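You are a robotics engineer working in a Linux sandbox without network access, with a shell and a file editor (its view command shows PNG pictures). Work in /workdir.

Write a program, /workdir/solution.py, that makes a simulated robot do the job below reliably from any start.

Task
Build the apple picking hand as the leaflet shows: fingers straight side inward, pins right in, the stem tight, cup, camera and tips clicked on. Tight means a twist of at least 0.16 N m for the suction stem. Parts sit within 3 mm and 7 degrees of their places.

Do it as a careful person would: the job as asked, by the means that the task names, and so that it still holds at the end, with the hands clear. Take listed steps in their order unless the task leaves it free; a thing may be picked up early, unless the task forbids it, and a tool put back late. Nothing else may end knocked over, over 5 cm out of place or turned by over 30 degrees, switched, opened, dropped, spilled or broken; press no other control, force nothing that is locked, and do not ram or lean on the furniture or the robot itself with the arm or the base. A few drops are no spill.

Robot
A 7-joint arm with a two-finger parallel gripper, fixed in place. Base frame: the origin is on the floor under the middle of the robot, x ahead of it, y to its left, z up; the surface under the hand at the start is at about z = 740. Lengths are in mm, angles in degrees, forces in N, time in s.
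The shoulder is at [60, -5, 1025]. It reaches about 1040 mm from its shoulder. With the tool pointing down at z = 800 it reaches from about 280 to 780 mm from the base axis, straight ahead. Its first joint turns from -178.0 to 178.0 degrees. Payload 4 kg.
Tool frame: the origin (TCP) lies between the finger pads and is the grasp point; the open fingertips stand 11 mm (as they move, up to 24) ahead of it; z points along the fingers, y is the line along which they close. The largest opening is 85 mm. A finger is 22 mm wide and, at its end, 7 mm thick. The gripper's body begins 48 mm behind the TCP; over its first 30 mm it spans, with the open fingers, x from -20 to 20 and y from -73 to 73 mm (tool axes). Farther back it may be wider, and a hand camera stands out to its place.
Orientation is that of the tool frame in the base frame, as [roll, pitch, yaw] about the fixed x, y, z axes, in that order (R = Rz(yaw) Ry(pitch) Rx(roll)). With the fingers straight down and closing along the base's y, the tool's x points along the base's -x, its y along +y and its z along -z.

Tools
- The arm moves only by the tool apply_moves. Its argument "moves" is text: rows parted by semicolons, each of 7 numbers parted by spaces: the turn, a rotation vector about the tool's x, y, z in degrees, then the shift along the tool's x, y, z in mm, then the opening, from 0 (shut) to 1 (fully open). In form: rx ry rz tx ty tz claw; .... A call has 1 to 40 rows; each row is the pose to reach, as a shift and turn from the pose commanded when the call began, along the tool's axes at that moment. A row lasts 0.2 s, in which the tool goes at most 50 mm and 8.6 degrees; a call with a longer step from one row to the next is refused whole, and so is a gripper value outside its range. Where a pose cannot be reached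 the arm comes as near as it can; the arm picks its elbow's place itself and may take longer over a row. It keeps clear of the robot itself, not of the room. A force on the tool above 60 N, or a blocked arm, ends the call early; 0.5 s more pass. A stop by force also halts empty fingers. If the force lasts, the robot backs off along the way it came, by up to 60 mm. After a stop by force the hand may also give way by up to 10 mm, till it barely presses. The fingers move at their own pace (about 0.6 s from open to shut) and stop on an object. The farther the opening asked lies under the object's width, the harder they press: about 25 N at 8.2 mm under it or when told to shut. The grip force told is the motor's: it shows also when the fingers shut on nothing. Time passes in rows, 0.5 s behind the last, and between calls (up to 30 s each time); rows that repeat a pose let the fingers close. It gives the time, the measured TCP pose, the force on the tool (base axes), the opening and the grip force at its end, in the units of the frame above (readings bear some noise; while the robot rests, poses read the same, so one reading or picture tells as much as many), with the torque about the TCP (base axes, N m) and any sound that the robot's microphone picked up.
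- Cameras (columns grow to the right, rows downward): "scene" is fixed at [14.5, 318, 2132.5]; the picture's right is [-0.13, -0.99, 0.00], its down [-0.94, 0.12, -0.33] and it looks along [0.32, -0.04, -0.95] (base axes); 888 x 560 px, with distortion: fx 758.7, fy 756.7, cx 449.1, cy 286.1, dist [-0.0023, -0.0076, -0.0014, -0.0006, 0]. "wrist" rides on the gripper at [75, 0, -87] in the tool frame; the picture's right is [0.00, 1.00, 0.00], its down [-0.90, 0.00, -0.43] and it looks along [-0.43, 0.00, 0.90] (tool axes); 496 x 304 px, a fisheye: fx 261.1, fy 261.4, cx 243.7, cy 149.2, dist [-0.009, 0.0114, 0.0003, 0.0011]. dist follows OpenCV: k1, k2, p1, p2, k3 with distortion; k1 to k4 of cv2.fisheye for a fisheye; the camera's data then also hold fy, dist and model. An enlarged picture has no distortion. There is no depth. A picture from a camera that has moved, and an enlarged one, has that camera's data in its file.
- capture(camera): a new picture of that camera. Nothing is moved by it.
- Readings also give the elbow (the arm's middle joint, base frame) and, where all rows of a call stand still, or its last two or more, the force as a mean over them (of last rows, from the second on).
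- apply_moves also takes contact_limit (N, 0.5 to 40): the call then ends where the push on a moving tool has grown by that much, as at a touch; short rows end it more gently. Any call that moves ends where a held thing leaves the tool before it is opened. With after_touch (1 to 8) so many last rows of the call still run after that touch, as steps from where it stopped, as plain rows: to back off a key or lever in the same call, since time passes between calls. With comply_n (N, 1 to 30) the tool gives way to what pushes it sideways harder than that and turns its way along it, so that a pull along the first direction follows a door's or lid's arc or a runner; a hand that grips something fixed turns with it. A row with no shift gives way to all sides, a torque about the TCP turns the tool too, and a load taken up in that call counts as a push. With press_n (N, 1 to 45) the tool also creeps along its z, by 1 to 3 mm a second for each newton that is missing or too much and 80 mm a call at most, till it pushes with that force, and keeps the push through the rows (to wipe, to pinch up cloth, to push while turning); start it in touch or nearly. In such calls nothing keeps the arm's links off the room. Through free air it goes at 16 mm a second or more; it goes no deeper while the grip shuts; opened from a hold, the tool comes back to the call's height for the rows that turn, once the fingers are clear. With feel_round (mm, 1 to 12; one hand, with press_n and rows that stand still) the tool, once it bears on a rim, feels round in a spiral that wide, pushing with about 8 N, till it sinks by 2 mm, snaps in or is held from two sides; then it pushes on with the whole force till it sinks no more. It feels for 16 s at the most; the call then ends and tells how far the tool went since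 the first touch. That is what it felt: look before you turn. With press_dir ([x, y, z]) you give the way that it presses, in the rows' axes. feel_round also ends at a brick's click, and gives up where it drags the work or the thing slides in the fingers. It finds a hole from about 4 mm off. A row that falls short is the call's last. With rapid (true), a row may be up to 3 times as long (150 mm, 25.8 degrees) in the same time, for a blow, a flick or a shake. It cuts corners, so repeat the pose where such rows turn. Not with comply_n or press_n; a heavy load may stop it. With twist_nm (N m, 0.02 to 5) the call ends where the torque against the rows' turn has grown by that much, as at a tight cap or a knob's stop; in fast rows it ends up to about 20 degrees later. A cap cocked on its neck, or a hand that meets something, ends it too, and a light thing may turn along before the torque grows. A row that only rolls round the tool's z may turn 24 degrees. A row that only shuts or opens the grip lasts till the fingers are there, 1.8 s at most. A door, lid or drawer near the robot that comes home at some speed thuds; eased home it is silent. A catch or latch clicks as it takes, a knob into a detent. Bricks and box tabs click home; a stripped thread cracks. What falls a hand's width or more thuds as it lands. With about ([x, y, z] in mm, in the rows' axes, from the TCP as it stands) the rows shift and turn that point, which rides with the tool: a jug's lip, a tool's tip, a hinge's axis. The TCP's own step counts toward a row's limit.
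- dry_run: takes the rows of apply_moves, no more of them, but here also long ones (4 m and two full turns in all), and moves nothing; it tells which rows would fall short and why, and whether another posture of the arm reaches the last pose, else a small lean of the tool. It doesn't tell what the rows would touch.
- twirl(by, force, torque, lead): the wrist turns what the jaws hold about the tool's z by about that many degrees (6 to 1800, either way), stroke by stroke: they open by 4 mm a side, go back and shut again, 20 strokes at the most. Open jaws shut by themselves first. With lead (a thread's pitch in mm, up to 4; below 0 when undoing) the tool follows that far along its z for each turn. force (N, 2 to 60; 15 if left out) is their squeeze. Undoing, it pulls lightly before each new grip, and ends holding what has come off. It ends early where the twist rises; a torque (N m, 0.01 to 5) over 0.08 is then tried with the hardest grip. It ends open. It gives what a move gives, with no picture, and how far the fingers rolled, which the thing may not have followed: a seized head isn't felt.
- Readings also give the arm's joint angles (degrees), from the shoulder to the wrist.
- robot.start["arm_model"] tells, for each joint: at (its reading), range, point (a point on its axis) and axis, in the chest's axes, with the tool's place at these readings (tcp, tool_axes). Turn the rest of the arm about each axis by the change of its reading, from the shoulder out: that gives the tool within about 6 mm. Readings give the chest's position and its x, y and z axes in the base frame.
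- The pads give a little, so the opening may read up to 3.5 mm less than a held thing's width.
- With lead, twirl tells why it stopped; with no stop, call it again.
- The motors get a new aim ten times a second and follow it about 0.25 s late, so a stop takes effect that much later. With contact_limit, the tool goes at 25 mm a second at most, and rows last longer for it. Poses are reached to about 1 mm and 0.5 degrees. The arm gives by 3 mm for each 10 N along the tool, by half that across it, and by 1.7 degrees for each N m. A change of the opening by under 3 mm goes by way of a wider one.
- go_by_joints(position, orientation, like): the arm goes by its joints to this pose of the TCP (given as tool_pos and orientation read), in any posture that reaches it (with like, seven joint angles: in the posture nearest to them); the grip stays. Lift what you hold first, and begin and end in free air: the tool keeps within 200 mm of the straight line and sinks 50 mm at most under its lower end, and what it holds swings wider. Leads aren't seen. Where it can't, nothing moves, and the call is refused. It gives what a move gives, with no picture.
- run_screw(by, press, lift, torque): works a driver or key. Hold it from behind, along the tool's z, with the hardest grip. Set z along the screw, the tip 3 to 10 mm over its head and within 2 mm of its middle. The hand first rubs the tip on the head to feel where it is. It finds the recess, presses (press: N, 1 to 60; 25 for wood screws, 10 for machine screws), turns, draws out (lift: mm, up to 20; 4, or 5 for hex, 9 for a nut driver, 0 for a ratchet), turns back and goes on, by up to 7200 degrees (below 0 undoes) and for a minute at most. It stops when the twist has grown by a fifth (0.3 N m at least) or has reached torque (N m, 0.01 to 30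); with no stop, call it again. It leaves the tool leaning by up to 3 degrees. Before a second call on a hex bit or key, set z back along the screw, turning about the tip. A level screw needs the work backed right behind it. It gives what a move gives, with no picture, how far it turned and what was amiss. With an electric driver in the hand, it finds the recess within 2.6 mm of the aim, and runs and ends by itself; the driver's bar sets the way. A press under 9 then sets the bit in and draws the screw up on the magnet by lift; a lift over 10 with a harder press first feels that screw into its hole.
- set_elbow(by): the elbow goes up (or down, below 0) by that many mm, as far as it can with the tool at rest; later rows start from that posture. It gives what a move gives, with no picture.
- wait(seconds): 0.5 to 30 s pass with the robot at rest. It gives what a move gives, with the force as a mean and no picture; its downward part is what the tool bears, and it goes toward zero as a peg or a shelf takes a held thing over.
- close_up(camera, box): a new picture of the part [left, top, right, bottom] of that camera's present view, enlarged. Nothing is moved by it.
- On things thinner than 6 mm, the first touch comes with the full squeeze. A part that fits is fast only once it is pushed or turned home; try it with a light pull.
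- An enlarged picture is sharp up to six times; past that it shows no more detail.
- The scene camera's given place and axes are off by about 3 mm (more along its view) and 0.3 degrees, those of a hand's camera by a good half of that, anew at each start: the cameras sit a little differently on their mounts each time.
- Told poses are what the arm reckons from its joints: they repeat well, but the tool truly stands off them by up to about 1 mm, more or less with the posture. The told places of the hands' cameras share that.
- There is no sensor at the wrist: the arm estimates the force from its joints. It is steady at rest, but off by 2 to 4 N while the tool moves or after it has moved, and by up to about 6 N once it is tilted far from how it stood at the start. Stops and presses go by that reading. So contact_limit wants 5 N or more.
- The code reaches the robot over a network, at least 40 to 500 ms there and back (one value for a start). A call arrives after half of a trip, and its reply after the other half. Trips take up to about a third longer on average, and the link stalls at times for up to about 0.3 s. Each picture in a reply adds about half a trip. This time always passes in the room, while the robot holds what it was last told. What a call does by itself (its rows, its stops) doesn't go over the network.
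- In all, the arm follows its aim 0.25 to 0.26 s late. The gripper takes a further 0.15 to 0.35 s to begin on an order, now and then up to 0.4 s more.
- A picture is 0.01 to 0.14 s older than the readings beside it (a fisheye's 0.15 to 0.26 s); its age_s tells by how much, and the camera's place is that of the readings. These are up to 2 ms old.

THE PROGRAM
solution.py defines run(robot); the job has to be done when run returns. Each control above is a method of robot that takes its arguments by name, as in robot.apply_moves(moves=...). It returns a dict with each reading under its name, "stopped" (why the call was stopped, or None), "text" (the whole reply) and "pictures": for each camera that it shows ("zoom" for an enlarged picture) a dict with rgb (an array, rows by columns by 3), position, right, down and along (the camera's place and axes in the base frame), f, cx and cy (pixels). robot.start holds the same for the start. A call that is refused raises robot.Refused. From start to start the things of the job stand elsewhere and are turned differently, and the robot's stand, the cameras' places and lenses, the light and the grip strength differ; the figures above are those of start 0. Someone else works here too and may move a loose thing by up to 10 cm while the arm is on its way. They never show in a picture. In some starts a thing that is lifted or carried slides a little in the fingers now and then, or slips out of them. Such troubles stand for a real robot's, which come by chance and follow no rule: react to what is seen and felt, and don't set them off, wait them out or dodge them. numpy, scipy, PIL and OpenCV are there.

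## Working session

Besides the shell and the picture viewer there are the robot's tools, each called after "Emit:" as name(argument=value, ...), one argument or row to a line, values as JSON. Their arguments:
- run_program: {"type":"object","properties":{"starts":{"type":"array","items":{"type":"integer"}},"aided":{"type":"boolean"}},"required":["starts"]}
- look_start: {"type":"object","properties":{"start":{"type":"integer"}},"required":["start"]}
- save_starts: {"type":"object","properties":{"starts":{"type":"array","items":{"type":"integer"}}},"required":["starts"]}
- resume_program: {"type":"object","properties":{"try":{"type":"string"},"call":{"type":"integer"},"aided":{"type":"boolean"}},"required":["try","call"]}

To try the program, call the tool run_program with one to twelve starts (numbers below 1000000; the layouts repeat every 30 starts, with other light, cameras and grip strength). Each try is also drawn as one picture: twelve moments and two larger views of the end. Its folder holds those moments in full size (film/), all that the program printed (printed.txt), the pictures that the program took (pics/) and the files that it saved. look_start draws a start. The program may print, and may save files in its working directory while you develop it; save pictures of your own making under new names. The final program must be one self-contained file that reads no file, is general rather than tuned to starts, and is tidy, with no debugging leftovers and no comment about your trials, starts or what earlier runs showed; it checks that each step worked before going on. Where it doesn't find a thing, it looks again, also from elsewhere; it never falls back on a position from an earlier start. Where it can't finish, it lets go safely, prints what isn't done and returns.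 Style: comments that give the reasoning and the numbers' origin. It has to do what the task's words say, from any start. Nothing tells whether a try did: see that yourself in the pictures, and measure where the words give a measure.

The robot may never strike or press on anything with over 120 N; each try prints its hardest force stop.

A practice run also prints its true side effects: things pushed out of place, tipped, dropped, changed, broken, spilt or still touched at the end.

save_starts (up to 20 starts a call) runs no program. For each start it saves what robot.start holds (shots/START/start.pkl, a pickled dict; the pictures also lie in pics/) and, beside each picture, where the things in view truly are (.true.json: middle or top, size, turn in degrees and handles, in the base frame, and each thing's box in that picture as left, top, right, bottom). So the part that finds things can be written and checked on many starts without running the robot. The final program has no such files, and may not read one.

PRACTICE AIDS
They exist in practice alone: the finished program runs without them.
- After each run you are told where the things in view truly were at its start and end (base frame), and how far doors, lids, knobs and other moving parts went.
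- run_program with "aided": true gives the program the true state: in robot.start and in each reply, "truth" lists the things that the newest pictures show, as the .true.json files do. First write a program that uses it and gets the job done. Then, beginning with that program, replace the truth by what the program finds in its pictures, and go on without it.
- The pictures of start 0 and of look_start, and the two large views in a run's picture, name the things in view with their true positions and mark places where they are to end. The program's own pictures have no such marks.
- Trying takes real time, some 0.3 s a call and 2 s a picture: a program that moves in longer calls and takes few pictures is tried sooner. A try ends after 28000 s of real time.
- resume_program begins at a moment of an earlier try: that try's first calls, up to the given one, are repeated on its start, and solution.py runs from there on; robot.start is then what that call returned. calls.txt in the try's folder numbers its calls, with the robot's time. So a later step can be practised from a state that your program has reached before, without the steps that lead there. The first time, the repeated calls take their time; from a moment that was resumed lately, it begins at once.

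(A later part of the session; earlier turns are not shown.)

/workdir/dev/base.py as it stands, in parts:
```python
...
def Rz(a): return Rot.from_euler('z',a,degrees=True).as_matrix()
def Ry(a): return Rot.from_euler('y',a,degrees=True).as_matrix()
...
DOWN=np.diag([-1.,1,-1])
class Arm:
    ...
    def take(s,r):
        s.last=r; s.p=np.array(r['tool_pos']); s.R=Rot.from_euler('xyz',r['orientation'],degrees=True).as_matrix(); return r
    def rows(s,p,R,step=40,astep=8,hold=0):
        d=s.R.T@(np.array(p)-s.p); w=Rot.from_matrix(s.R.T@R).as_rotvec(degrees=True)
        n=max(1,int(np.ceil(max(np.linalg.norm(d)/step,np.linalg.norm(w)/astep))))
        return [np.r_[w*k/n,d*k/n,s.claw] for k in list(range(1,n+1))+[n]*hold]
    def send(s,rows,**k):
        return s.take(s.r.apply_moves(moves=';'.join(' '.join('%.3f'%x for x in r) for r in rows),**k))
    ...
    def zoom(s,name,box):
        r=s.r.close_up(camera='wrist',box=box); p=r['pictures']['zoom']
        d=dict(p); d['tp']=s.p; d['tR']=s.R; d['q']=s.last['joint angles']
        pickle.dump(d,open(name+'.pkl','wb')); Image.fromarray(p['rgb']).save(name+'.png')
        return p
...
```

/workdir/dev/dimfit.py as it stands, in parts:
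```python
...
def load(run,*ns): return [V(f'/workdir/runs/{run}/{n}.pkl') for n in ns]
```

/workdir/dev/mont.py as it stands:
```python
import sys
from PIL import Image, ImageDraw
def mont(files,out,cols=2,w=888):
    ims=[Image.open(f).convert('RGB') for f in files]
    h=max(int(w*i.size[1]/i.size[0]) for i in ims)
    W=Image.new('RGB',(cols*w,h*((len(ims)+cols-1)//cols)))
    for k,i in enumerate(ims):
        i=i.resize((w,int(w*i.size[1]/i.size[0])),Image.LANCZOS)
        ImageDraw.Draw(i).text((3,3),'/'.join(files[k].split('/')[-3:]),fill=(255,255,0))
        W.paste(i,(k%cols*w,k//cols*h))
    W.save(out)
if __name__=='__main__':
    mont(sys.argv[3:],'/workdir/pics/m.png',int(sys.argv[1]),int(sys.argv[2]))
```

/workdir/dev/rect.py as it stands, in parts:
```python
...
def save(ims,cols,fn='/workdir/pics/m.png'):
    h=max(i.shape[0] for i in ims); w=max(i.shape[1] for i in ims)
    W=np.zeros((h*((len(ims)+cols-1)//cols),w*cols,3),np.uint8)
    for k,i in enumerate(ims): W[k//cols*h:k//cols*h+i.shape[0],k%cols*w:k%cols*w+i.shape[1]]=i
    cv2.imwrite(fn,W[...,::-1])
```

View /workdir/pics/m.png

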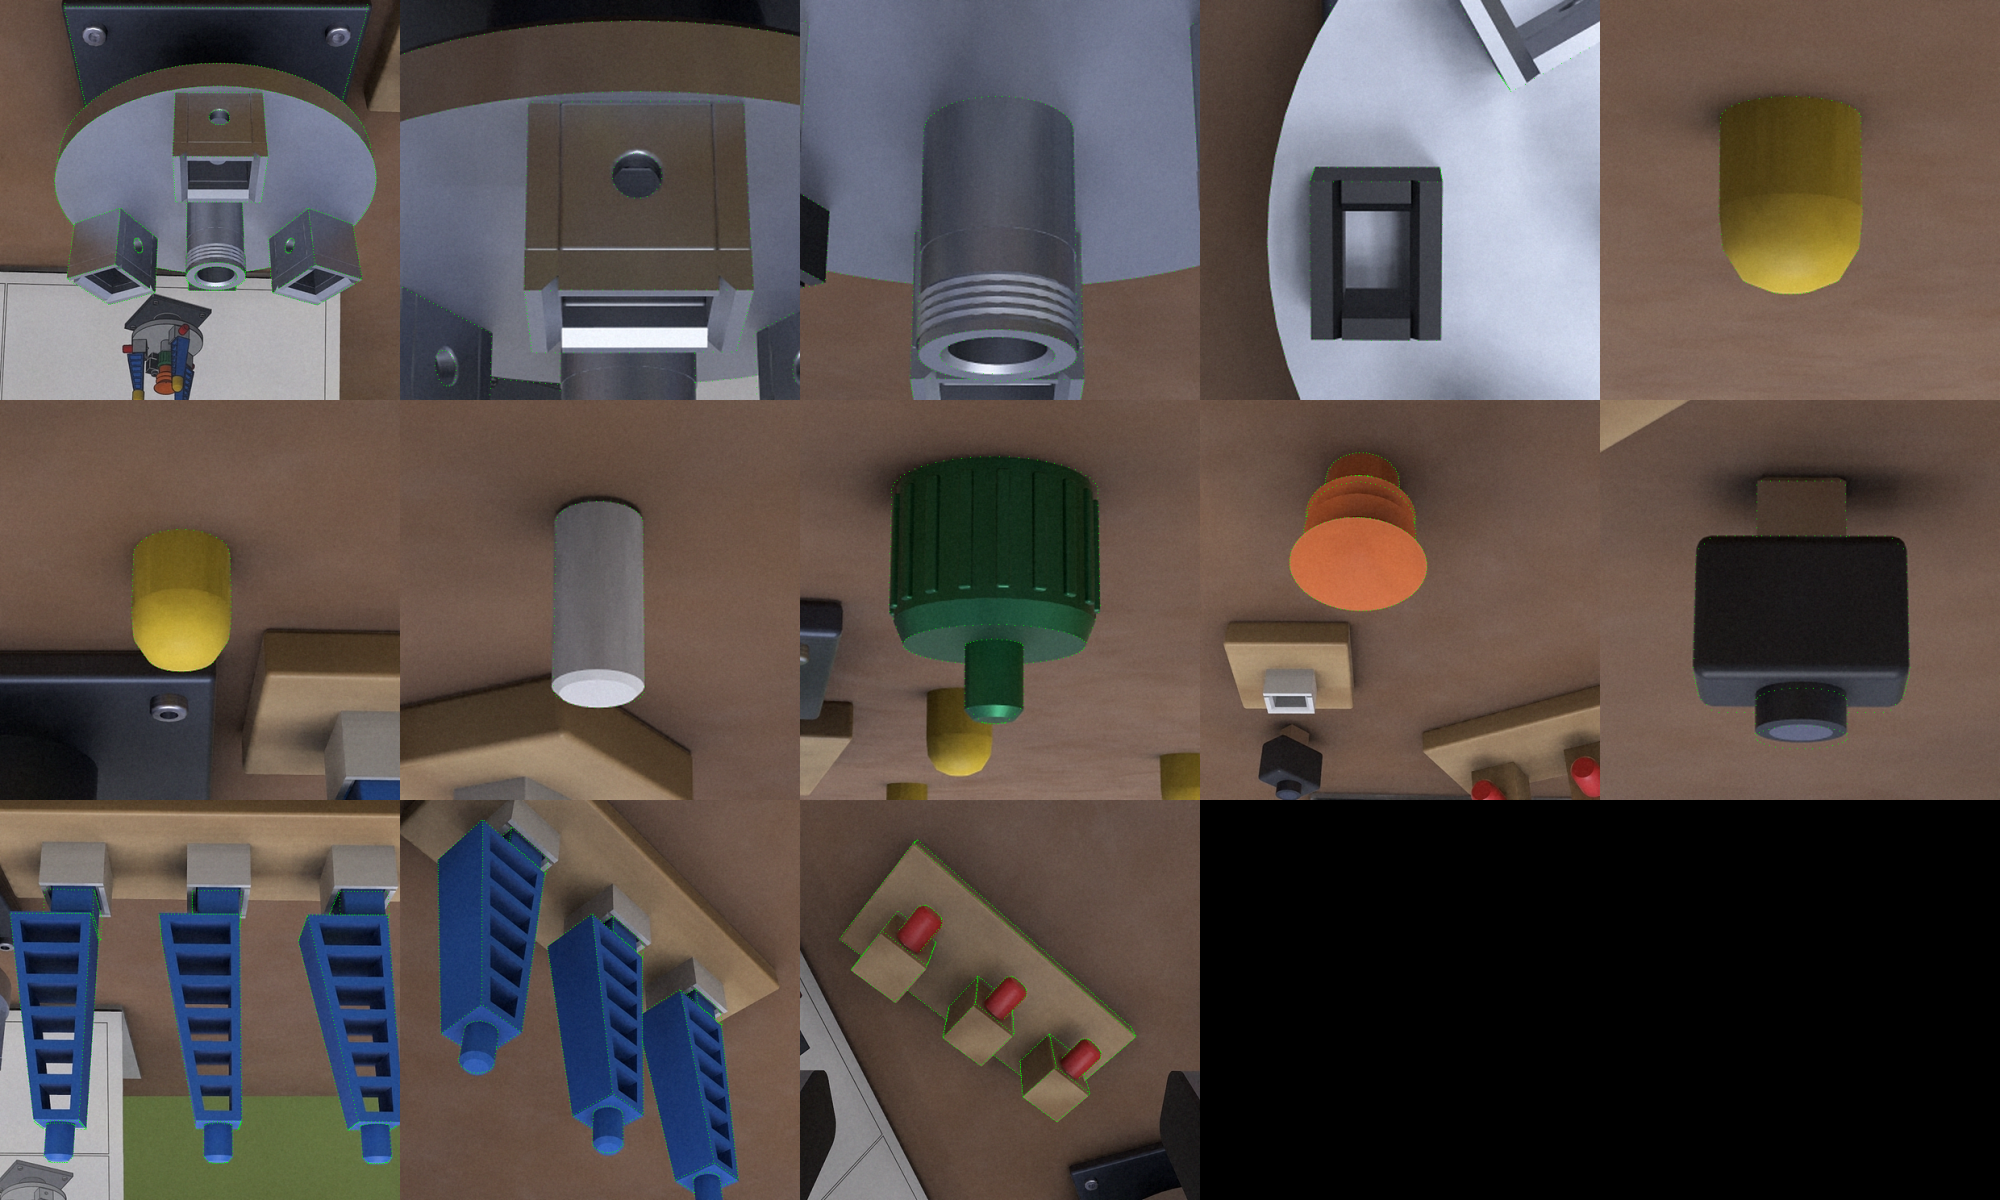

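```bash
cd /workdir
cat >> dev/base.py <<'E'
def say(a,tag):
    r=a.last; extra={k:v for k,v in r.items() if k not in('text','time_s','tool_pos','orientation','ft_force','moment','grip_width','finger_force','joint angles','elbow','chest position','chest axes','pictures','truth',"joints allow a turn about the tool's z of") and v is not None}
    print(tag,'t',r['time_s'],r['tool_pos'],r['orientation'],'F',r['ft_force'],'M',r['moment'],'w',r['grip_width'],r['finger_force'],extra)
def mv(a,p,R=None,step=40,hold=0,**k):
    return a.send(a.rows(p,a.R if R is None else R,step,8,hold),**k)
def grip(a,w):
    a.claw=max(0,w/85); a.send([np.r_[np.zeros(6),a.claw]]*2)
def fly(a,p,R,z=950):
    mv(a,[a.p[0],a.p[1],z])
    def th(R,p): return (np.degrees(np.arctan2(R[1,0],R[0,0])-np.arctan2(p[1],p[0]-60))+180)%360-180
    if abs(th(R,p)-th(a.R,a.p))>140: mv(a,a.p,Rz((th(R,p)-th(a.R,a.p))/2)@a.R)
    mv(a,[p[0],p[1],z],R); mv(a,p,R,20,1)
def truth(a,name,near=None):
    t=[x for x in a.r.capture(camera='wrist')['truth'] if x['name']==name]
    if near is not None: t.sort(key=lambda x:np.linalg.norm(np.array(x['centre'][:2])-near[:2]))
    print('   truth',t[:1]); return t[0] if t else None
def hand(a,n): a.zoom(n,[244-75,190-75,244+75,190+75])
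def pick(a,name,xy,z,R,w,sq=9):
    fly(a,[*xy,z+50],R); grip(a,w+20)
    c=np.array(truth(a,name,np.array(xy))['centre'])+[1.4,-1.2,0]
    mv(a,[c[0],c[1],z+50],R); mv(a,[c[0],c[1],z],R,10,1); grip(a,w-sq); say(a,'gripped '+name)
    mv(a,a.p+[0,0,30],R,10)
def press(a,n,rows=5,**k):
    a.send([np.r_[np.zeros(6),a.claw]]*rows,press_n=n,**k); say(a,f' press{n} {k}')
PALM=np.array([551.9,309.7,790.7])
E
cat dev/base.py > solution.py; cat >> solution.py <<'E'
def run(robot):
    a=Arm(robot); R=Rz(90)@DOWN; Z=np.array([0,0,1.])
    pick(a,'air filter',[492,-91],739.3+17+24,R,12)
    fly(a,PALM+Z*(33+17+24+6),R); hand(a,'h_fil'); say(a,'pre')
    mv(a,PALM+Z*(33+24-2),R,3,contact_limit=6); say(a,'in'); print(a.last['text'])
    grip(a,25); say(a,'open'); mv(a,a.p+Z*40); truth(a,'air filter'); hand(a,'d_fil')
    pick(a,'suction stem',[476,182],739.3+5+23,R,31)
    fly(a,PALM+Z*(33+12+28+6),R); hand(a,'h_stem'); say(a,'pre')
    mv(a,PALM+Z*(33+28-20),R,3,contact_limit=6); say(a,'in')
    press(a,5); truth(a,'suction stem')
    for k in range(3):
        a.take(robot.twirl(by=720,force=15,torque=0.22,lead=2)); say(a,'twirl'); truth(a,'suction stem'); print(a.last['text'])
        if 'twist' in a.last['text'] or 'torque' in a.last['text']: break
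    a.claw=a.last['grip_width']/85
    mv(a,a.p+Z*40); hand(a,'d_stem')
    pick(a,'suction cup',[452,13],739.3+20+22,R,40)
    fly(a,PALM+Z*(65+42+6),R); hand(a,'h_cup'); say(a,'pre')
    mv(a,PALM+Z*(33+42),R,3,contact_limit=6); say(a,'in')
    for n in (8,14,20,28): press(a,n)
    grip(a,55); mv(a,a.p+Z*40); truth(a,'suction cup'); hand(a,'d_cup')
    pick(a,'camera module',[615,-27],739.3+14+23,Rz(131)@DOWN,28)
    R=Rz(180)@DOWN; P=PALM+[45,0,0]
    fly(a,P+Z*(12+37+6),R); hand(a,'h_cam'); say(a,'pre')
    mv(a,P+Z*35,R,3,contact_limit=6); say(a,'in')
    for n in (8,14,20,28): press(a,n)
    grip(a,36); mv(a,a.p+Z*60); truth(a,'camera module'); hand(a,'d_cam')
    R=Rz(87.7)@DOWN; F=np.array([519.5,453.9,751.3])+Rz(-92.3)@[50,0,0]
    fly(a,F+Z*150,R); grip(a,38); mv(a,F+Z*(68+24),R,10,1); grip(a,8); say(a,'finger'); mv(a,a.p+Z*30,R,5); say(a,'up')
    R=Rz(0)@DOWN; P=PALM+[-46,0,0]
    mv(a,a.p+Z*80); mv(a,P+Z*170,R); mv(a,P+Z*(25+92+6),R,10,1); hand(a,'h_fin'); say(a,'pre'); truth(a,'picker finger',P)
    mv(a,P+Z*88,R,3,contact_limit=6); say(a,'in')
    for n in (8,14): press(a,n)
    grip(a,32); mv(a,a.p+Z*60); truth(a,'picker finger',P); hand(a,'d_fin')
    G=Ry(-20)@DOWN; R=Rz(28.7)@G; H=np.array([607.9,116.5,772.5])+Rz(28.7)@[-17,0,-.7]
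    mv(a,[560,200,950],Rz(50)@DOWN); mv(a,H-R[:,2]*120,R); mv(a,H-R[:,2]*60,R); hand(a,'p_pin'); mv(a,H-R[:,2]*16,R,10,1); grip(a,3); say(a,'pin')
    mv(a,a.p+Rz(28.7)@[-32,0,0],R,3); say(a,'out')
    mv(a,[a.p[0],a.p[1],900]); R=G; H=PALM+[-57.4-17,0,10]-R[:,2]*16
    mv(a,H+[-32,0,90],R); mv(a,H+[-32,0,0],R,10,1); hand(a,'h_pin'); say(a,'pre'); truth(a,'locking pin',H); print(H)
    mv(a,H+[2,0,0],R,2,contact_limit=6); say(a,'in')
    for n in (8,14): press(a,n,press_dir=[float(x) for x in a.R.T@[1,0,0]])
    grip(a,24); mv(a,a.p-R[:,2]*40); truth(a,'locking pin',H); hand(a,'d_pin')
    mv(a,[450,250,950],Rz(60)@DOWN)
    R=Rz(120)@DOWN
    pick(a,'finger tip',[349,472],739.3+3+24,R,19)
    fly(a,P+Z*(106+27+8),R); hand(a,'h_tip'); say(a,'pre')
    mv(a,P+Z*(92+27),R,3,contact_limit=6); say(a,'in')
    for n in (8,14,20): press(a,n)
    grip(a,32); mv(a,a.p+Z*40); truth(a,'finger tip',P); hand(a,'d_tip')
E
```

```text
(no output)
```

Emit:
run_program(
  starts=[0],
  aided=true,
)

```text
start 0: the program ran to its end; ended at 342 s after 144 calls; force stops 0; side effects: none; picture: runs/005_start0/film.png
truly, at the start (base frame, mm): picker finger middle [519.0, 498.0, 805.0], turned -92.0 degrees; locking pin middle [586.0, 164.0, 774.0], turned -61.0 degrees; picker finger middle [517.0, 448.0, 805.0], turned -92.0 degrees; locking pin middle [610.0, 120.0, 774.0], turned -61.0 degrees; picker finger middle [515.0, 398.0, 805.0], turned -92.0 degrees; locking pin middle [634.0, 76.0, 774.0], turned -61.0 degrees; air filter middle [492.0, -91.0, 753.0], turned -81.0 degrees; finger tip middle [455.0, 357.0, 752.0], turned 74.0 degrees; finger tip middle [349.0, 472.0, 752.0], turned 50.0 degrees; finger tip middle [444.0, 593.0, 752.0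], turned 154.0 degrees; suction stem middle [476.0, 182.0, 758.0], turned 55.0 degrees; suction cup middle [452.0, 13.0, 759.0], turned 34.0 degrees; camera module middle [615.0, -27.0, 757.0], turned 41.0 degrees; camera holder middle [550.0, -20.0, 752.0], turned -90.0 degrees; pin holder middle [606.0, 118.0, 762.0], turned -61.0 degrees
truly, at the end (base frame, mm): picker finger middle [519.0, 498.0, 805.0], turned -92.0 degrees; locking pin middle [587.0, 163.0, 773.0], turned -63.0 degrees; picker finger middle [517.0, 448.0, 805.0], turned -92.0 degrees; locking pin middle [459.0, 310.0, 761.0], turned -112.0 degrees; picker finger middle [497.0, 310.0, 845.0], turned -180.0 degrees; locking pin middle [635.0, 76.0, 774.0], turned -62.0 degrees; finger tip middle [455.0, 357.0, 752.0], turned 74.0 degrees; finger tip middle [504.0, 310.0, 899.0], turned 48.0 degrees; finger tip middle [444.0, 593.0, 752.0], turned 154.0 degrees; suction stem middle [550.0, 310.0, 835.0], turned 53.0 degrees; suction cup middle [550.0, 310.0, 861.0], turned 34.0 degrees; camera module middle [595.0, 311.0, 812.0], turned 90.0 degrees; finger holder middle [518.0, 454.0, 754.0], turned -92.0 degrees; pin holder middle [607.0, 117.0, 762.0], turned -61.0 degrees; leaflet middle [794.0, 180.0, 873.0], turned -93.0 degrees; camera holder middle [550.0, -20.0, 752.0], turned -90.0 degrees
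 816.1] [-180.0, 19.9, 179.8] F [-1.4, -0.2, -1.1] M [0.12, -0.24, 0.05] w 12.8 20.4 {'stopped': "stopped in row 7: the force on the tool changed by as much as was asked; the commanded pose now lies on the row's line, as far along as the tool got", 'stopped in row 7': "the force on the tool changed by as much as was asked; the commanded pose now lies on the row's line, as far along as the tool got"}
 press8 {'press_dir': [-0.9402823984533734, 0.0034906514152236792, 0.340377476504349]} t 304.6 [448.7, 310.1, 815.1] [179.6, 19.8, -179.8] F [-6.3, 0.6, -1.2] M [-0.02, -0.18, 0.01] w 12.8 20.3 {'mean force': [-5.98, -0.24, -0.66]}
 press14 {'press_dir': [-0.9408750367866026, -0.0058553695372554546, 0.33870323263794144]} t 306.3 [450.9, 310.5, 813.0] [179.7, 19.4, -179.8] F [-12.2, -1.3, -3.4] M [0.13, -0.07, -0.02] w 12.8 20.9 {'mean force': [-11.15, -1.11, -2.5]}
   truth [{'name': 'locking pin', 'centre': [459.0, 310.0, 761.0], 'size': [13.0, 13.0, 43.0], 'yaw': -112.0, 'tilt': 180, 'foot_top_z': [740.0, 783.0]}]
   truth [{'name': 'finger tip', 'centre': [349.0, 472.0, 752.0], 'size': [19.0, 19.0, 24.0], 'yaw': 50.0, 'tilt': 0, 'foot_top_z': [740.0, 763.0]}]
gripped finger tip t 324.3 [350.7, 470.8, 766.7] [-179.7, -0.3, -60.0] F [0.8, -0.3, -0.2] M [0.03, 0.06, 0.03] w 18.8 21.6 {'mean force': [0.64, -0.05, -0.49]}
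pre t 330.4 [505.7, 310.0, 931.9] [-180.0, 0.0, -60.0] F [-0.1, 0.2, -0.1] M [0.1, 0.09, 0.04] w 18.8 21.5 {}
in t 333.1 [505.9, 309.1, 918.1] [179.9, 0.0, -60.0] F [-0.9, -0.1, -0.1] M [0.1, -0.01, 0.04] w 18.8 21.4 {'stopped': "stopped in row 8: the force on the tool changed by as much as was asked; the commanded pose now lies on the row's line, as far along as the tool got", 'stopped in row 8': "the force on the tool changed by as much as was asked; the commanded pose now lies on the row's line, as far along as the tool got"}
 press8 {} t 334.8 [506.7, 309.9, 917.8] [-179.7, 0.0, -60.0] F [-1.3, -0.4, 7.6] M [0.03, -0.05, 0.01] w 18.8 21.7 {'mean force': [-1.27, -0.41, 6.45]}
 press14 {} t 336.5 [507.4, 310.4, 913.3] [-179.7, 0.0, -60.0] F [-2.2, 0.1, 12.8] M [-0.12, 0.08, 0.01] w 18.8 21.2 {'mean force': [-1.55, -0.19, 9.88], 'heard': 'snap'}
 press20 {} t 338.2 [507.4, 310.3, 910.8] [-179.6, 0.1, -59.9] F [-3.1, -0.9, 20.1] M [-0.1, 0.13, 0.04] w 18.8 21.6 {'mean force': [-2.54, -0.36, 17.31]}
   truth [{'name': 'finger tip', 'centre': [504.0, 310.0, 899.0], 'size': [19.0, 19.0, 24.0], 'yaw': 48.0, 'tilt': 1, 'foot_top_z': [887.0, 911.0]}]
```

```bash
cd /workdir/runs/005_start0; grep -v -E '^(time_s|tool_pos|orient|ft_f|moment|grip_w|finger_f|joint|elbow|chest)' printed.txt | sed -e "s/: the force on the tool changed.*//" -e "s/'size': [^]]*], //" -e "s/'mean force'/mf/" | cut -c1-330 | head -62; python3 ../../dev/mont.py 5 380 h_fil.png d_fil.png h_stem.png h_cup.png h_cam.png h_fin.png p_pin.png h_pin.png h_tip.png d_tip.png
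```

```text
   truth [{'name': 'air filter', 'centre': [492.0, -91.0, 753.0], 'yaw': -81.0, 'tilt': 0, 'foot_top_z': [740.0, 766.0]}]
gripped air filter t 12.9 [493.2, -93.0, 780.4] [179.8, 0.0, -89.9] F [-0.6, 0.1, 0.5] M [-0.03, -0.06, 0.09] w 12.0 19.3 {mf: [-0.77, 0.28, 0.61]}
pre t 20.4 [551.5, 309.9, 869.8] [-179.9, 0.3, -90.1] F [-0.3, 0.1, -0.2] M [0.05, -0.11, 0.11] w 12.0 19.1 {}
in t 22.6 [552.3, 310.4, 865.5] [-179.7, 0.3, -90.0] F [-0.4, 0.6, 0.5] M [-0.07, -0.07, 0.08] w 12.0 18.9 {'stopped': "stopped in row 5
stopped in row 5
open t 24.1 [552.1, 309.3, 865.3] [-179.8, -0.2, -90.0] F [-0.6, 1.1, 0.3] M [-0.15, -0.08, 0.05] w 24.8 0.1 {mf: [-0.45, 0.93, 0.43]}
   truth [{'name': 'air filter', 'centre': [550.0, 310.0, 824.0], 'yaw': -82.0, 'tilt': 0, 'foot_top_z': [811.0, 837.0]}]
   truth [{'name': 'suction stem', 'centre': [476.0, 182.0, 758.0], 'yaw': 55.0, 'tilt': 0, 'foot_top_z': [740.0, 776.0]}]
gripped suction stem t 37.3 [477.6, 180.7, 767.0] [-179.7, 0.0, -89.9] F [-0.4, -0.3, -0.2] M [0.12, -0.04, 0.08] w 30.8 19.6 {mf: [-0.36, -0.27, -0.1]}
pre t 43.6 [551.8, 309.6, 869.4] [-180.0, 0.2, -90.2] F [-0.6, 0.4, -0.8] M [0.02, -0.15, 0.16] w 30.8 20.3 {}
in t 46.4 [550.7, 309.2, 851.2] [179.7, 0.1, -90.1] F [-3.5, -0.4, 1.1] M [0.04, -0.2, -0.07] w 30.4 23.6 {'stopped': "stopped in row 8
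 press5 {} t 48.1 [550.6, 309.2, 851.2] [179.9, 0.1, -90.1] F [-4.9, -1.8, 4.3] M [0.01, -0.04, -0.04] w 30.4 24.3 {mf: [-4.75, -1.71, 4.11]}
   truth [{'name': 'suction stem', 'centre': [550.0, 310.0, 841.0], 'yaw': 47.0, 'tilt': 0, 'foot_top_z': [823.0, 860.0]}]
twirl t 108.3 [550.5, 310.1, 847.5] [-179.7, 0.4, -89.9] F [-0.7, 0.3, 0.0] M [-0.08, -0.24, 0.08] w 45.6 0.1 {mf: [-0.71, 0.41, -0.11], 'fingers rolled': 720.0, 'strokes': 5}
   truth [{'name': 'suction stem', 'centre': [550.0, 310.0, 838.0], 'yaw': 46.0, 'tilt': 0, 'foot_top_z': [820.0, 856.0]}]
mean force: [-0.71, 0.41, -0.11]
fingers rolled: 720.0
strokes: 5
twirl t 176.8 [550.3, 309.9, 844.5] [-179.4, -0.1, -21.6] F [-0.6, 1.0, 0.7] M [-0.13, -0.06, -0.07] w 45.6 0.1 {'stopped': 'the twist at the wrist rose to the torque asked for', mf: [-0.75, 0.83, 0.52], 'fingers rolled': 685.0, 'strokes': 6}
   truth [{'name': 'suction stem', 'centre': [550.0, 310.0, 835.0], 'yaw': 53.0, 'tilt': 0, 'foot_top_z': [817.0, 854.0]}]
mean force: [-0.75, 0.83, 0.52]
fingers rolled: 685.0
strokes: 6
stopped: the twist at the wrist rose to the torque asked for
   truth [{'name': 'suction cup', 'centre': [452.0, 13.0, 759.0], 'yaw': 34.0, 'tilt': 0, 'foot_top_z': [740.0, 778.0]}]
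gripped suction cup t 191.0 [453.0, 12.2, 781.4] [-179.8, 0.0, -90.5] F [0.1, 0.9, -0.5] M [-0.21, -0.13, -0.01] w 38.8 18.5 {mf: [-0.11, 0.77, -0.38]}
pre t 199.4 [552.0, 310.4, 902.6] [-179.9, 0.0, -90.1] F [-1.1, 0.0, -0.5] M [0.07, -0.25, 0.09] w 38.8 18.2 {}
in t 201.8 [551.8, 310.0, 894.0] [180.0, -0.1, -90.1] F [-1.0, 0.2, 0.0] M [-0.05, -0.09, 0.1] w 38.8 18.9 {'stopped': "stopped in row 6
 press8 {} t 203.5 [551.5, 310.5, 893.0] [180.0, 0.1, -90.1] F [-2.7, -0.6, 8.1] M [-0.07, 0.09, 0.08] w 38.8 18.5 {mf: [-2.22, -0.49, 6.48]}
 press14 {} t 205.2 [550.9, 310.0, 882.9] [180.0, 0.2, -90.1] F [-5.5, -0.2, 6.4] M [-0.13, 0.0, -0.01] w 38.8 18.5 {mf: [-3.81, 0.07, 6.79], 'heard': 'snap'}
 press20 {} t 206.8 [551.1, 310.0, 881.8] [-179.7, 0.3, -90.0] F [-9.1, -1.7, 18.6] M [-0.13, -0.12, 0.02] w 39.2 18.8 {mf: [-8.54, -1.66, 16.55]}
 press28 {} t 208.6 [550.9, 311.5, 869.2] [-179.7, 0.3, -90.0] F [-8.7, -1.6, 16.4] M [0.05, -0.13, -0.01] w 41.6 21.3 {mf: [-9.61, -2.28, 19.23]}
   truth [{'name': 'suction cup', 'centre': [550.0, 310.0, 861.0], 'yaw': 34.0, 'tilt': 0, 'foot_top_z': [842.0, 880.0]}]
   truth [{'name': 'camera module', 'centre': [615.0, -27.0, 757.0], 'yaw': 41.0, 'tilt': 0, 'foot_top_z': [740.0, 775.0]}]
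gripped camera module t 226.7 [616.6, -27.9, 776.9] [-179.6, 0.3, -49.1] F [-1.0, 1.2, -0.7] M [-0.16, -0.2, 0.04] w 28.0 19.7 {mf: [-0.98, 1.38, -0.55]}
pre t 236.3 [597.9, 310.7, 845.4] [-179.8, -0.3, 0.1] F [-0.1, -0.9, -0.6] M [0.24, -0.09, 0.06] w 28.0 19.9 {}
in t 238.4 [596.2, 310.2, 838.6] [-179.9, -0.3, 0.1] F [-0.6, -1.3, -0.4] M [0.17, -0.06, -0.05] w 28.0 19.8 {'stopped': "stopped in row 5
 press8 {} t 240.1 [596.4, 310.2, 838.5] [-179.8, -0.2, 0.1] F [-4.7, -2.7, 7.3] M [0.11, 0.09, -0.03] w 28.0 20.0 {mf: [-4.1, -2.32, 6.32]}
 press14 {} t 241.8 [596.3, 310.2, 830.7] [179.9, 0.1, 0.1] F [-5.4, -3.6, 9.0] M [-0.07, 0.24, -0.04] w 28.0 19.7 {mf: [-5.86, -3.76, 8.85], 'heard': 'snap'}
 press20 {} t 243.5 [596.6, 310.4, 830.1] [-179.8, -0.2, 0.1] F [-7.4, -4.7, 18.5] M [-0.05, 0.19, -0.03] w 28.0 19.7 {mf: [-7.53, -4.61, 16.67]}
 press28 {} t 246.1 [600.0, 310.4, 819.0] [180.0, -0.6, 0.0] F [-4.9, -3.8, 20.7] M [-0.2, -0.07, 0.04] w 27.6 23.7 {mf: [-6.02, -4.06, 20.47]}
   truth [{'name': 'camera module', 'centre': [595.0, 311.0, 812.0], 'yaw': 90.0, 'tilt': 0, 'foot_top_z': [794.0, 829.0]}]
finger t 260.9 [517.3, 404.1, 843.1] [179.9, 0.0, -92.3] F [0.5, 1.0, -0.6] M [-0.11, 0.03, 0.04] w 18.4 25.4 {mf: [0.47, 0.92, -0.79]}
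up t 262.8 [517.8, 404.3, 873.0] [179.9, 0.0, -92.4] F [0.1, 0.1, -0.5] M [0.1, -0.06, 0.12] w 18.4 24.7 {}
pre t 270.3 [506.4, 309.6, 913.9] [-179.8, -0.2, 179.9] F [-0.6, 0.9, 0.4] M [0.01, -0.2, -0.01] w 18.4 24.6 {}
   truth [{'name': 'picker finger', 'centre': [499.0, 311.0, 877.0], 'yaw': 180.0, 'tilt': 0, 'foot_top_z': [823.0, 930.0]}]
in t 272.9 [506.0, 309.8, 904.7] [-179.8, -0.3, 179.9] F [-1.9, -0.5, -0.3] M [0.06, -0.25, -0.03] w 18.4 25.1 {'stopped': "stopped in row 6
 press8 {} t 274.6 [506.2, 309.4, 904.6] [179.9, -0.4, 179.8] F [-3.6, -2.4, 7.1] M [-0.09, -0.07, -0.06] w 18.4 24.6 {mf: [-3.25, -2.05, 6.41]}
 press14 {} t 276.2 [506.4, 309.3, 904.3] [179.7, -0.4, 179.8] F [-4.3, -2.6, 14.2] M [-0.07, 0.07, -0.03] w 18.4 24.5 {mf: [-4.25, -2.56, 13.09]}
   truth [{'name': 'picker finger', 'centre': [498.0, 310.0, 845.0], 'yaw': -180.0, 'tilt': 0, 'foot_top_z': [792.0, 898.0]}]
pin t 289.1 [588.2, 105.6, 787.2] [179.9, 20.0, -151.1] F [0.2, -0.6, 0.2] M [0.11, -0.12, 0.0] w 12.8 20.6 {mf: [0.01, -0.69, 0.36]}
out t 292.0 [559.7, 90.3, 787.1] [179.9, 20.0, -151.1] F [-0.2, -0.5, 0.6] M [0.16, -0.14, -0.08] w 12.8 20.3 {}
pre t 300.0 [440.7, 309.3, 816.5] [-180.0, 19.9, 179.8] F [-1.5, -0.1, -0.1] M [0.09, -0.36, 0.06] w 12.8 21.2 {}
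   truth [{'name': 'locking pin', 'centre': [465.0, 311.0, 807.0], 'yaw': -93.0, 'tilt': 110, 'foot_top_z': [793.0, 822.0]}]
[472.02767771 309.7        815.73508193]
in t 302.9 [447.7, 310.2, 816.1] [-180.0, 19.9, 179.8] F [-1.4, -0.2, -1.1] M [0.12, -0.24, 0.05] w 12.8 20.4 {'stopped': "stopped in row 7
 press8 {'press_dir': [-0.9402823984533734, 0.0034906514152236792, 0.340377476504349]} t 304.6 [448.7, 310.1, 815.1] [179.6, 19.8, -179.8] F [-6.3, 0.6, -1.2] M [-0.02, -0.18, 0.01] w 12.8 20.3 {mf: [-5.98, -0.24, -0.66]}
 press14 {'press_dir': [-0.9408750367866026, -0.0058553695372554546, 0.33870323263794144]} t 306.3 [450.9, 310.5, 813.0] [179.7, 19.4, -179.8] F [-12.2, -1.3, -3.4] M [0.13, -0.07, -0.02] w 12.8 20.9 {mf: [-11.15, -1.11, -2.5]}
   truth [{'name': 'locking pin', 'centre': [459.0, 310.0, 761.0], 'yaw': -112.0, 'tilt': 180, 'foot_top_z': [740.0, 783.0]}]
   truth [{'name': 'finger tip', 'centre': [349.0, 472.0, 752.0], 'yaw': 50.0, 'tilt': 0, 'foot_top_z': [740.0, 763.0]}]
gripped finger tip t 324.3 [350.7, 470.8, 766.7] [-179.7, -0.3, -60.0] F [0.8, -0.3, -0.2] M [0.03, 0.06, 0.03] w 18.8 21.6 {mf: [0.64, -0.05, -0.49]}
pre t 330.4 [505.7, 310.0, 931.9] [-180.0, 0.0, -60.0] F [-0.1, 0.2, -0.1] M [0.1, 0.09, 0.04] w 18.8 21.5 {}
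```

View /workdir/pics/m.png

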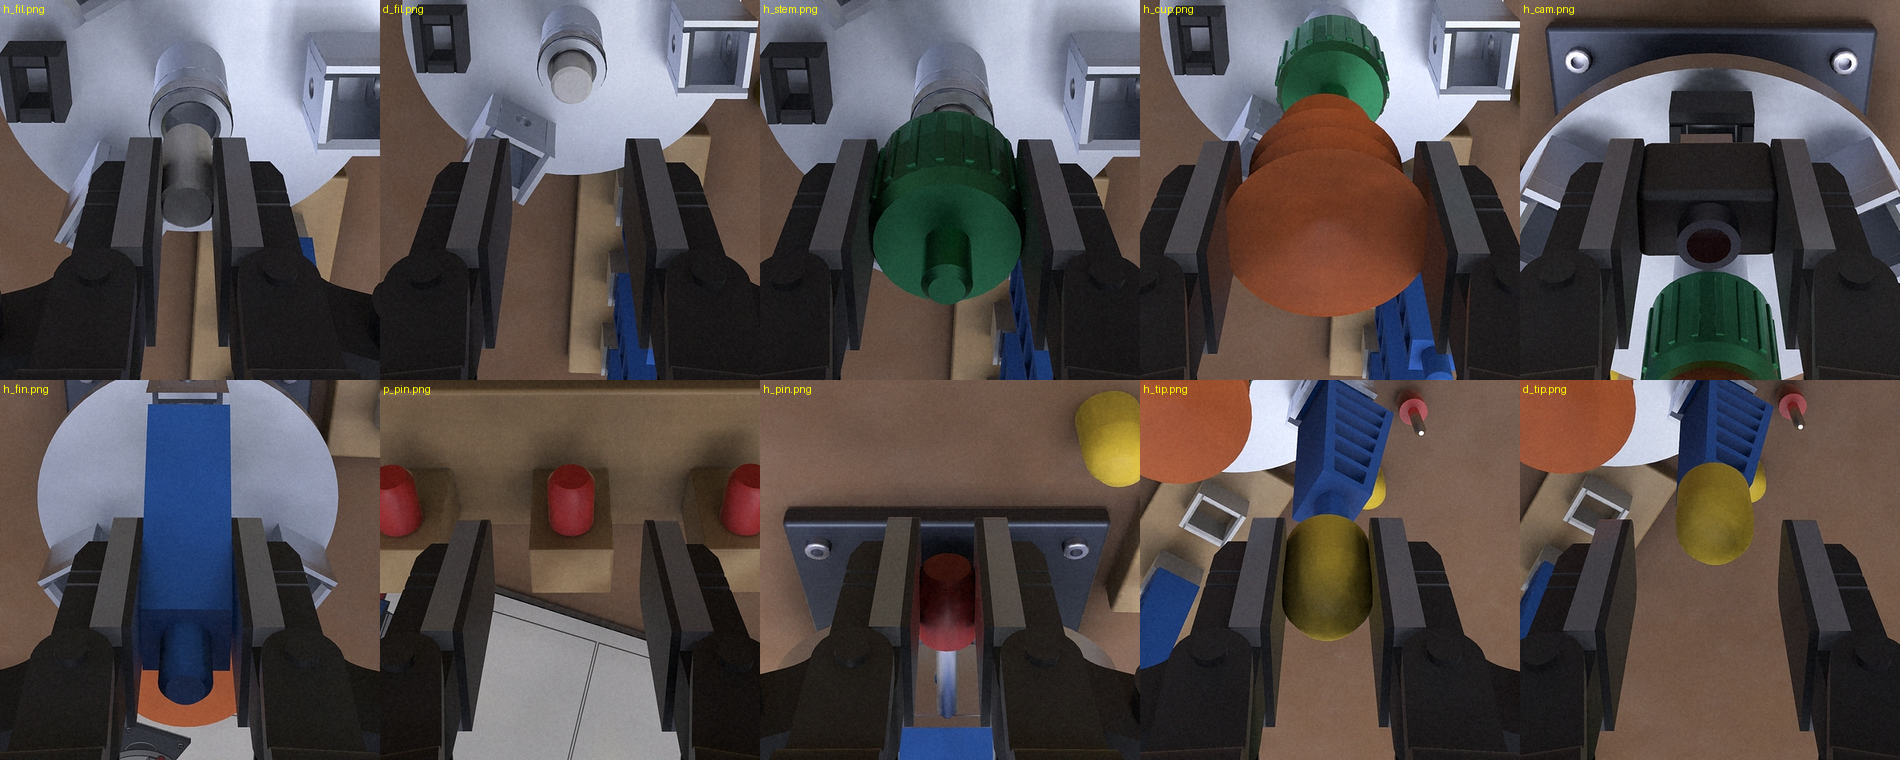

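```bash
cd /workdir; awk '$2>274 && $2<286' runs/005_start0/calls.txt
sed -i "s/and v is not None}/and v is not None and not k.startswith('stopped in')}; extra={k[:5]:(v[:60] if isinstance(v,str) and k=='stopped' else v) for k,v in extra.items()}/; s/print('   truth',t\[:1\])/print('   truth',[(x['centre'],x['yaw'],x['tilt'],x['foot_top_z']) for x in t[:1]])/" dev/base.py
cat dev/base.py > solution.py; cat >> solution.py <<'E'
def run(robot):
    a=Arm(robot); Z=np.array([0,0,1.])
    for o,lean,back,deep in ((0,20,17,8),(50,20,14,12),(-50,0,15,8)):
        G=Ry(-lean)@DOWN; R=Rz(28.7)@G; H=np.array([607.9,116.5,772.5])+Rz(28.7)@[-back,o,-.7]
        a.claw=30/85
        mv(a,[560,200,950],Rz(50)@DOWN); mv(a,H-R[:,2]*80,R); mv(a,H-R[:,2]*(24-deep),R,10,1); truth(a,'locking pin',H)
        grip(a,0); say(a,'pin'); truth(a,'locking pin',H); hand(a,f'a{o}')
        mv(a,a.p+Rz(28.7)@[-15,0,0],R,3); say(a,'half'); truth(a,'locking pin',H)
        mv(a,a.p+Rz(28.7)@[-17,0,0],R,3); say(a,'out'); truth(a,'locking pin',H)
        mv(a,a.p+Z*60); truth(a,'locking pin',H)
        a.take(robot.wait(seconds=8)); truth(a,'locking pin',H); hand(a,f'b{o}')
        mv(a,[400,150+o,850],R); mv(a,[400,150+o,740+29],R,10); truth(a,'locking pin',a.p); grip(a,30); mv(a,a.p+Z*60);  truth(a,'locking pin',a.p)
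E
```

```text
98 274.6 s apply_moves
99 276.2 s apply_moves
100 277.8 s apply_moves
101 278.9 s apply_moves
102 279.1 s capture
103 279.4 s close_up
104 281.7 s apply_moves
105 283.9 s apply_moves
106 285.2 s apply_moves
107 285.4 s close_up
```

Emit:
run_program(
  starts=[0],
  aided=true,
)

```text
start 0: the program ran to its end; ended at 96 s after 66 calls; force stops 0; side effects: none; picture: runs/006_start0/film.png
truly, at the start (base frame, mm): picker finger middle [519.0, 498.0, 805.0], turned -92.0 degrees; locking pin middle [586.0, 164.0, 774.0], turned -61.0 degrees; picker finger middle [517.0, 448.0, 805.0], turned -92.0 degrees; locking pin middle [610.0, 120.0, 774.0], turned -61.0 degrees; picker finger middle [515.0, 398.0, 805.0], turned -92.0 degrees; locking pin middle [634.0, 76.0, 774.0], turned -61.0 degrees; air filter middle [492.0, -91.0, 753.0], turned -81.0 degrees; finger tip middle [455.0, 357.0, 752.0], turned 74.0 degrees; finger tip middle [349.0, 472.0, 752.0], turned 50.0 degrees; finger tip middle [444.0, 593.0, 752.0], turned 154.0 degrees; suction stem middle [476.0, 182.0, 758.0], turned 55.0 degrees; suction cup middle [452.0, 13.0, 759.0], turned 34.0 degrees; camera module middle [615.0, -27.0, 757.0], turned 41.0 degrees; camera holder middle [550.0, -20.0, 752.0], turned -90.0 degrees; pin holder middle [606.0, 118.0, 762.0], turned -61.0 degrees
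truly, at the end (base frame, mm): picker finger middle [519.0, 498.0, 805.0], turned -92.0 degrees; locking pin middle [424.0, 218.0, 747.0], turned -64.0 degrees; picker finger middle [517.0, 448.0, 805.0], turned -92.0 degrees; locking pin middle [419.0, 162.0, 747.0], turned -61.0 degrees; picker finger middle [515.0, 398.0, 805.0], turned -92.0 degrees; locking pin middle [421.0, 113.0, 747.0], turned -60.0 degrees; air filter middle [492.0, -91.0, 753.0], turned -81.0 degrees; finger tip middle [455.0, 357.0, 752.0], turned 74.0 degrees; finger tip middle [349.0, 472.0, 752.0], turned 50.0 degrees; finger tip middle [444.0, 593.0, 752.0], turned 154.0 degrees; suction stem middle [476.0, 182.0, 758.0], turned 55.0 degrees; suction cup middle [452.0, 13.0, 759.0], turned 34.0 degrees; camera module middle [615.0, -27.0, 757.0], turned 41.0 degrees; camera holder middle [550.0, -20.0, 752.0], turned -90.0 degrees; pin holder middle [608.0, 117.0, 762.0], turned -62.0 degrees; finger holder middle [518.0, 454.0, 754.0], turned -92.0 degrees
87.5, 105.3, 786.7] [180.0, 20.2, -151.6] F [-1.5, -0.5, 0.0] M [0.03, -0.28, -0.03] w 12.8 25.3 {'mean ': [-1.44, -0.54, -0.04]}
   truth [([611.0, 119.0, 773.0], -61.0, 92, [766.0, 781.0])]
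half t 11.0 [574.4, 98.7, 786.3] [179.8, 20.0, -151.4] F [-0.5, -0.3, 0.6] M [0.0, -0.07, -0.03] w 12.8 24.9 {}
   truth [([598.0, 113.0, 773.0], -61.0, 92, [765.0, 781.0])]
out t 13.2 [560.1, 90.1, 786.4] [179.8, 20.0, -151.4] F [-1.3, -0.6, -0.7] M [0.1, -0.18, 0.14] w 12.8 24.6 {}
   truth [([584.0, 104.0, 773.0], -61.0, 92, [766.0, 781.0])]
   truth [([584.0, 104.0, 834.0], -61.0, 92, [826.0, 841.0])]
   truth [([584.0, 104.0, 833.0], -61.0, 92, [826.0, 841.0])]
   truth [([424.0, 164.0, 756.0], -61.0, 92, [748.0, 763.0])]
   truth [([419.0, 162.0, 747.0], -61.0, 90, [739.0, 754.0])]
   truth [([586.0, 163.0, 773.0], -62.0, 94, [764.0, 783.0])]
pin t 40.4 [568.3, 151.2, 782.9] [180.0, 20.0, -151.5] F [-1.1, -0.4, -0.1] M [0.11, -0.2, -0.1] w 12.8 25.0 {'mean ': [-1.06, -0.35, -0.41]}
   truth [([588.0, 163.0, 773.0], -62.0, 93, [764.0, 783.0])]
half t 43.0 [555.3, 144.0, 782.9] [179.9, 20.0, -151.5] F [-1.0, 0.0, -0.9] M [0.11, -0.27, -0.1] w 12.8 24.9 {}
   truth [([576.0, 156.0, 773.0], -62.0, 93, [764.0, 782.0])]
out t 45.2 [540.0, 135.9, 782.5] [-180.0, 19.9, -151.5] F [-1.8, -0.9, 0.0] M [0.15, -0.34, -0.07] w 12.8 24.3 {}
   truth [([560.0, 148.0, 773.0], -62.0, 93, [764.0, 782.0])]
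   truth [([560.0, 147.0, 833.0], -62.0, 93, [824.0, 842.0])]
   truth [([560.0, 147.0, 833.0], -62.0, 93, [824.0, 842.0])]
   truth [([420.0, 211.0, 759.0], -62.0, 93, [749.0, 768.0])]
   truth [([424.0, 218.0, 747.0], -64.0, 90, [737.0, 756.0])]
   truth [([636.0, 75.0, 773.0], -63.0, 94, [764.0, 783.0])]
pin t 72.8 [619.8, 65.3, 788.3] [179.9, 0.0, -151.6] F [-0.9, 0.4, 0.1] M [-0.03, -0.16, 0.1] w 12.8 24.6 {'mean ': [-0.83, 0.38, 0.0]}
   truth [([636.0, 75.0, 773.0], -63.0, 93, [765.0, 782.0])]
half t 75.4 [606.1, 58.3, 788.2] [-179.9, -0.1, -151.3] F [0.2, 1.0, 0.2] M [-0.1, -0.04, 0.0] w 12.8 25.3 {}
   truth [([622.0, 68.0, 774.0], -63.0, 93, [765.0, 782.0])]
out t 77.6 [591.5, 50.1, 788.5] [-179.9, 0.0, -151.3] F [-1.2, 1.8, -0.8] M [-0.11, -0.24, 0.02] w 12.8 25.6 {}
   truth [([607.0, 60.0, 774.0], -63.0, 93, [765.0, 782.0])]
   truth [([607.0, 59.0, 834.0], -62.0, 93, [825.0, 842.0])]
   truth [([607.0, 59.0, 834.0], -62.0, 93, [825.0, 842.0])]
   truth [([416.0, 110.0, 755.0], -62.0, 93, [746.0, 763.0])]
   truth [([421.0, 113.0, 747.0], -60.0, 90, [739.0, 754.0])]
```

```bash
cd /workdir; cat runs/006_start0/printed.txt | head -16
```

```text
   truth [([610.0, 120.0, 774.0], -61.0, 94, [766.0, 781.0])]
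pin t 8.4 [587.5, 105.3, 786.7] [180.0, 20.2, -151.6] F [-1.5, -0.5, 0.0] M [0.03, -0.28, -0.03] w 12.8 25.3 {'mean ': [-1.44, -0.54, -0.04]}
   truth [([611.0, 119.0, 773.0], -61.0, 92, [766.0, 781.0])]
half t 11.0 [574.4, 98.7, 786.3] [179.8, 20.0, -151.4] F [-0.5, -0.3, 0.6] M [0.0, -0.07, -0.03] w 12.8 24.9 {}
   truth [([598.0, 113.0, 773.0], -61.0, 92, [765.0, 781.0])]
out t 13.2 [560.1, 90.1, 786.4] [179.8, 20.0, -151.4] F [-1.3, -0.6, -0.7] M [0.1, -0.18, 0.14] w 12.8 24.6 {}
   truth [([584.0, 104.0, 773.0], -61.0, 92, [766.0, 781.0])]
   truth [([584.0, 104.0, 834.0], -61.0, 92, [826.0, 841.0])]
   truth [([584.0, 104.0, 833.0], -61.0, 92, [826.0, 841.0])]
   truth [([424.0, 164.0, 756.0], -61.0, 92, [748.0, 763.0])]
   truth [([419.0, 162.0, 747.0], -61.0, 90, [739.0, 754.0])]
   truth [([586.0, 163.0, 773.0], -62.0, 94, [764.0, 783.0])]
pin t 40.4 [568.3, 151.2, 782.9] [180.0, 20.0, -151.5] F [-1.1, -0.4, -0.1] M [0.11, -0.2, -0.1] w 12.8 25.0 {'mean ': [-1.06, -0.35, -0.41]}
   truth [([588.0, 163.0, 773.0], -62.0, 93, [764.0, 783.0])]
half t 43.0 [555.3, 144.0, 782.9] [179.9, 20.0, -151.5] F [-1.0, 0.0, -0.9] M [0.11, -0.27, -0.1] w 12.8 24.9 {}
   truth [([576.0, 156.0, 773.0], -62.0, 93, [764.0, 782.0])]
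```

```bash
cd /workdir/dev; cat > col.py <<'E'
import cv2,numpy as np,json,pickle
from rect import save
def masks(rgb):
    h,s,v=cv2.split(cv2.cvtColor(cv2.GaussianBlur(rgb,(0,0),.8).astype(np.float32)/255,cv2.COLOR_RGB2HSV))
    br=(h>5)&(h<40)&(s>.2)&(s<.65)&(v>.15)
    H,S,V=[np.median(c[br]) for c in (h,s,v)]
    m=dict(yellow=(h>40)&(h<68)&(s>.55)&(v>.15),green=(h>118)&(h<175)&(s>.4)&(v>.05),blue=(h>200)&(h<240)&(s>.55)&(v>.12),
     red=((h>335)|(h<6))&(s>.52)&(v>.15),orange=(h>8)&(h<32)&(s>S+.17)&(v>.25),pale=(s<.22)&(v>V*.75),dark=(v<V*.75)&((h>170)&(h<330)|(s<.2)|(v<V*.3))&(s<.55),wood=(h>H+7)&(h<48)&(s>.25)&(s<.65))
    return m,(H,S,V)
C=dict(wood=(120,90,40),yellow=(255,255,0),green=(0,255,0),blue=(0,0,255),red=(255,0,0),orange=(255,128,0),pale=(255,255,255),dark=(200,0,200))
ims=[]
for i in range(15):
    s=pickle.load(open(f'../shots/{i}/start.pkl','rb'))
    rgb=s['pictures']['scene']['rgb']; m,t=masks(rgb)
    print(i,np.round(t,2),np.round(masks(s['pictures']['wrist']['rgb'])[1],2))
    o=np.zeros_like(rgb)
    for k in C: o[m[k]]=C[k]
    B=np.array([x['box'] for x in json.load(open(f'../shots/{i}/pics/000_scene.true.json'))['things'] if x['name']!='leaflet']); c=((B[:,:2].min(0)+B[:,2:].max(0))/2).astype(int)
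    ims.append(o[max(0,c[1]-140):c[1]+140,max(0,c[0]-250):c[0]+250])
save(ims,3)
E
python3 col.py
```

```text
0 [22.17  0.33  0.48] [21.43  0.33  0.48]
1 [23.27  0.42  0.46] [21.64  0.4   0.62]
2 [23.33  0.35  0.58] [22.62  0.39  0.62]
3 [26.4   0.34  0.57] [20.87  0.36  0.51]
4 [22.8   0.41  0.46] [23.08  0.4   0.51]
5 [24.41  0.39  0.49] [25.48  0.42  0.67]
6 [24.    0.39  0.43] [21.82  0.42  0.54]
7 [26.36  0.43  0.56] [27.35  0.39  0.65]
8 [22.8   0.36  0.53] [23.28  0.4   0.64]
9 [23.75  0.38  0.5 ] [25.09  0.35  0.61]
10 [25.88  0.33  0.5 ] [23.    0.36  0.61]
11 [25.26  0.43  0.51] [23.48  0.41  0.6 ]
12 [22.67  0.31  0.51] [22.76  0.36  0.61]Traceback (most recent call last):
  File "/workdir/dev/col.py", line 18, in <module>
    B=np.array([x['box'] for x in json.load(open(f'../shots/{i}/pics/000_scene.true.json'))['things'] if x['name']!='leaflet']); c=((B[:,:2].min(0)+B[:,2:].max(0))/2).astype(int)
                ~^^^^^^^
KeyError: 'box'
```

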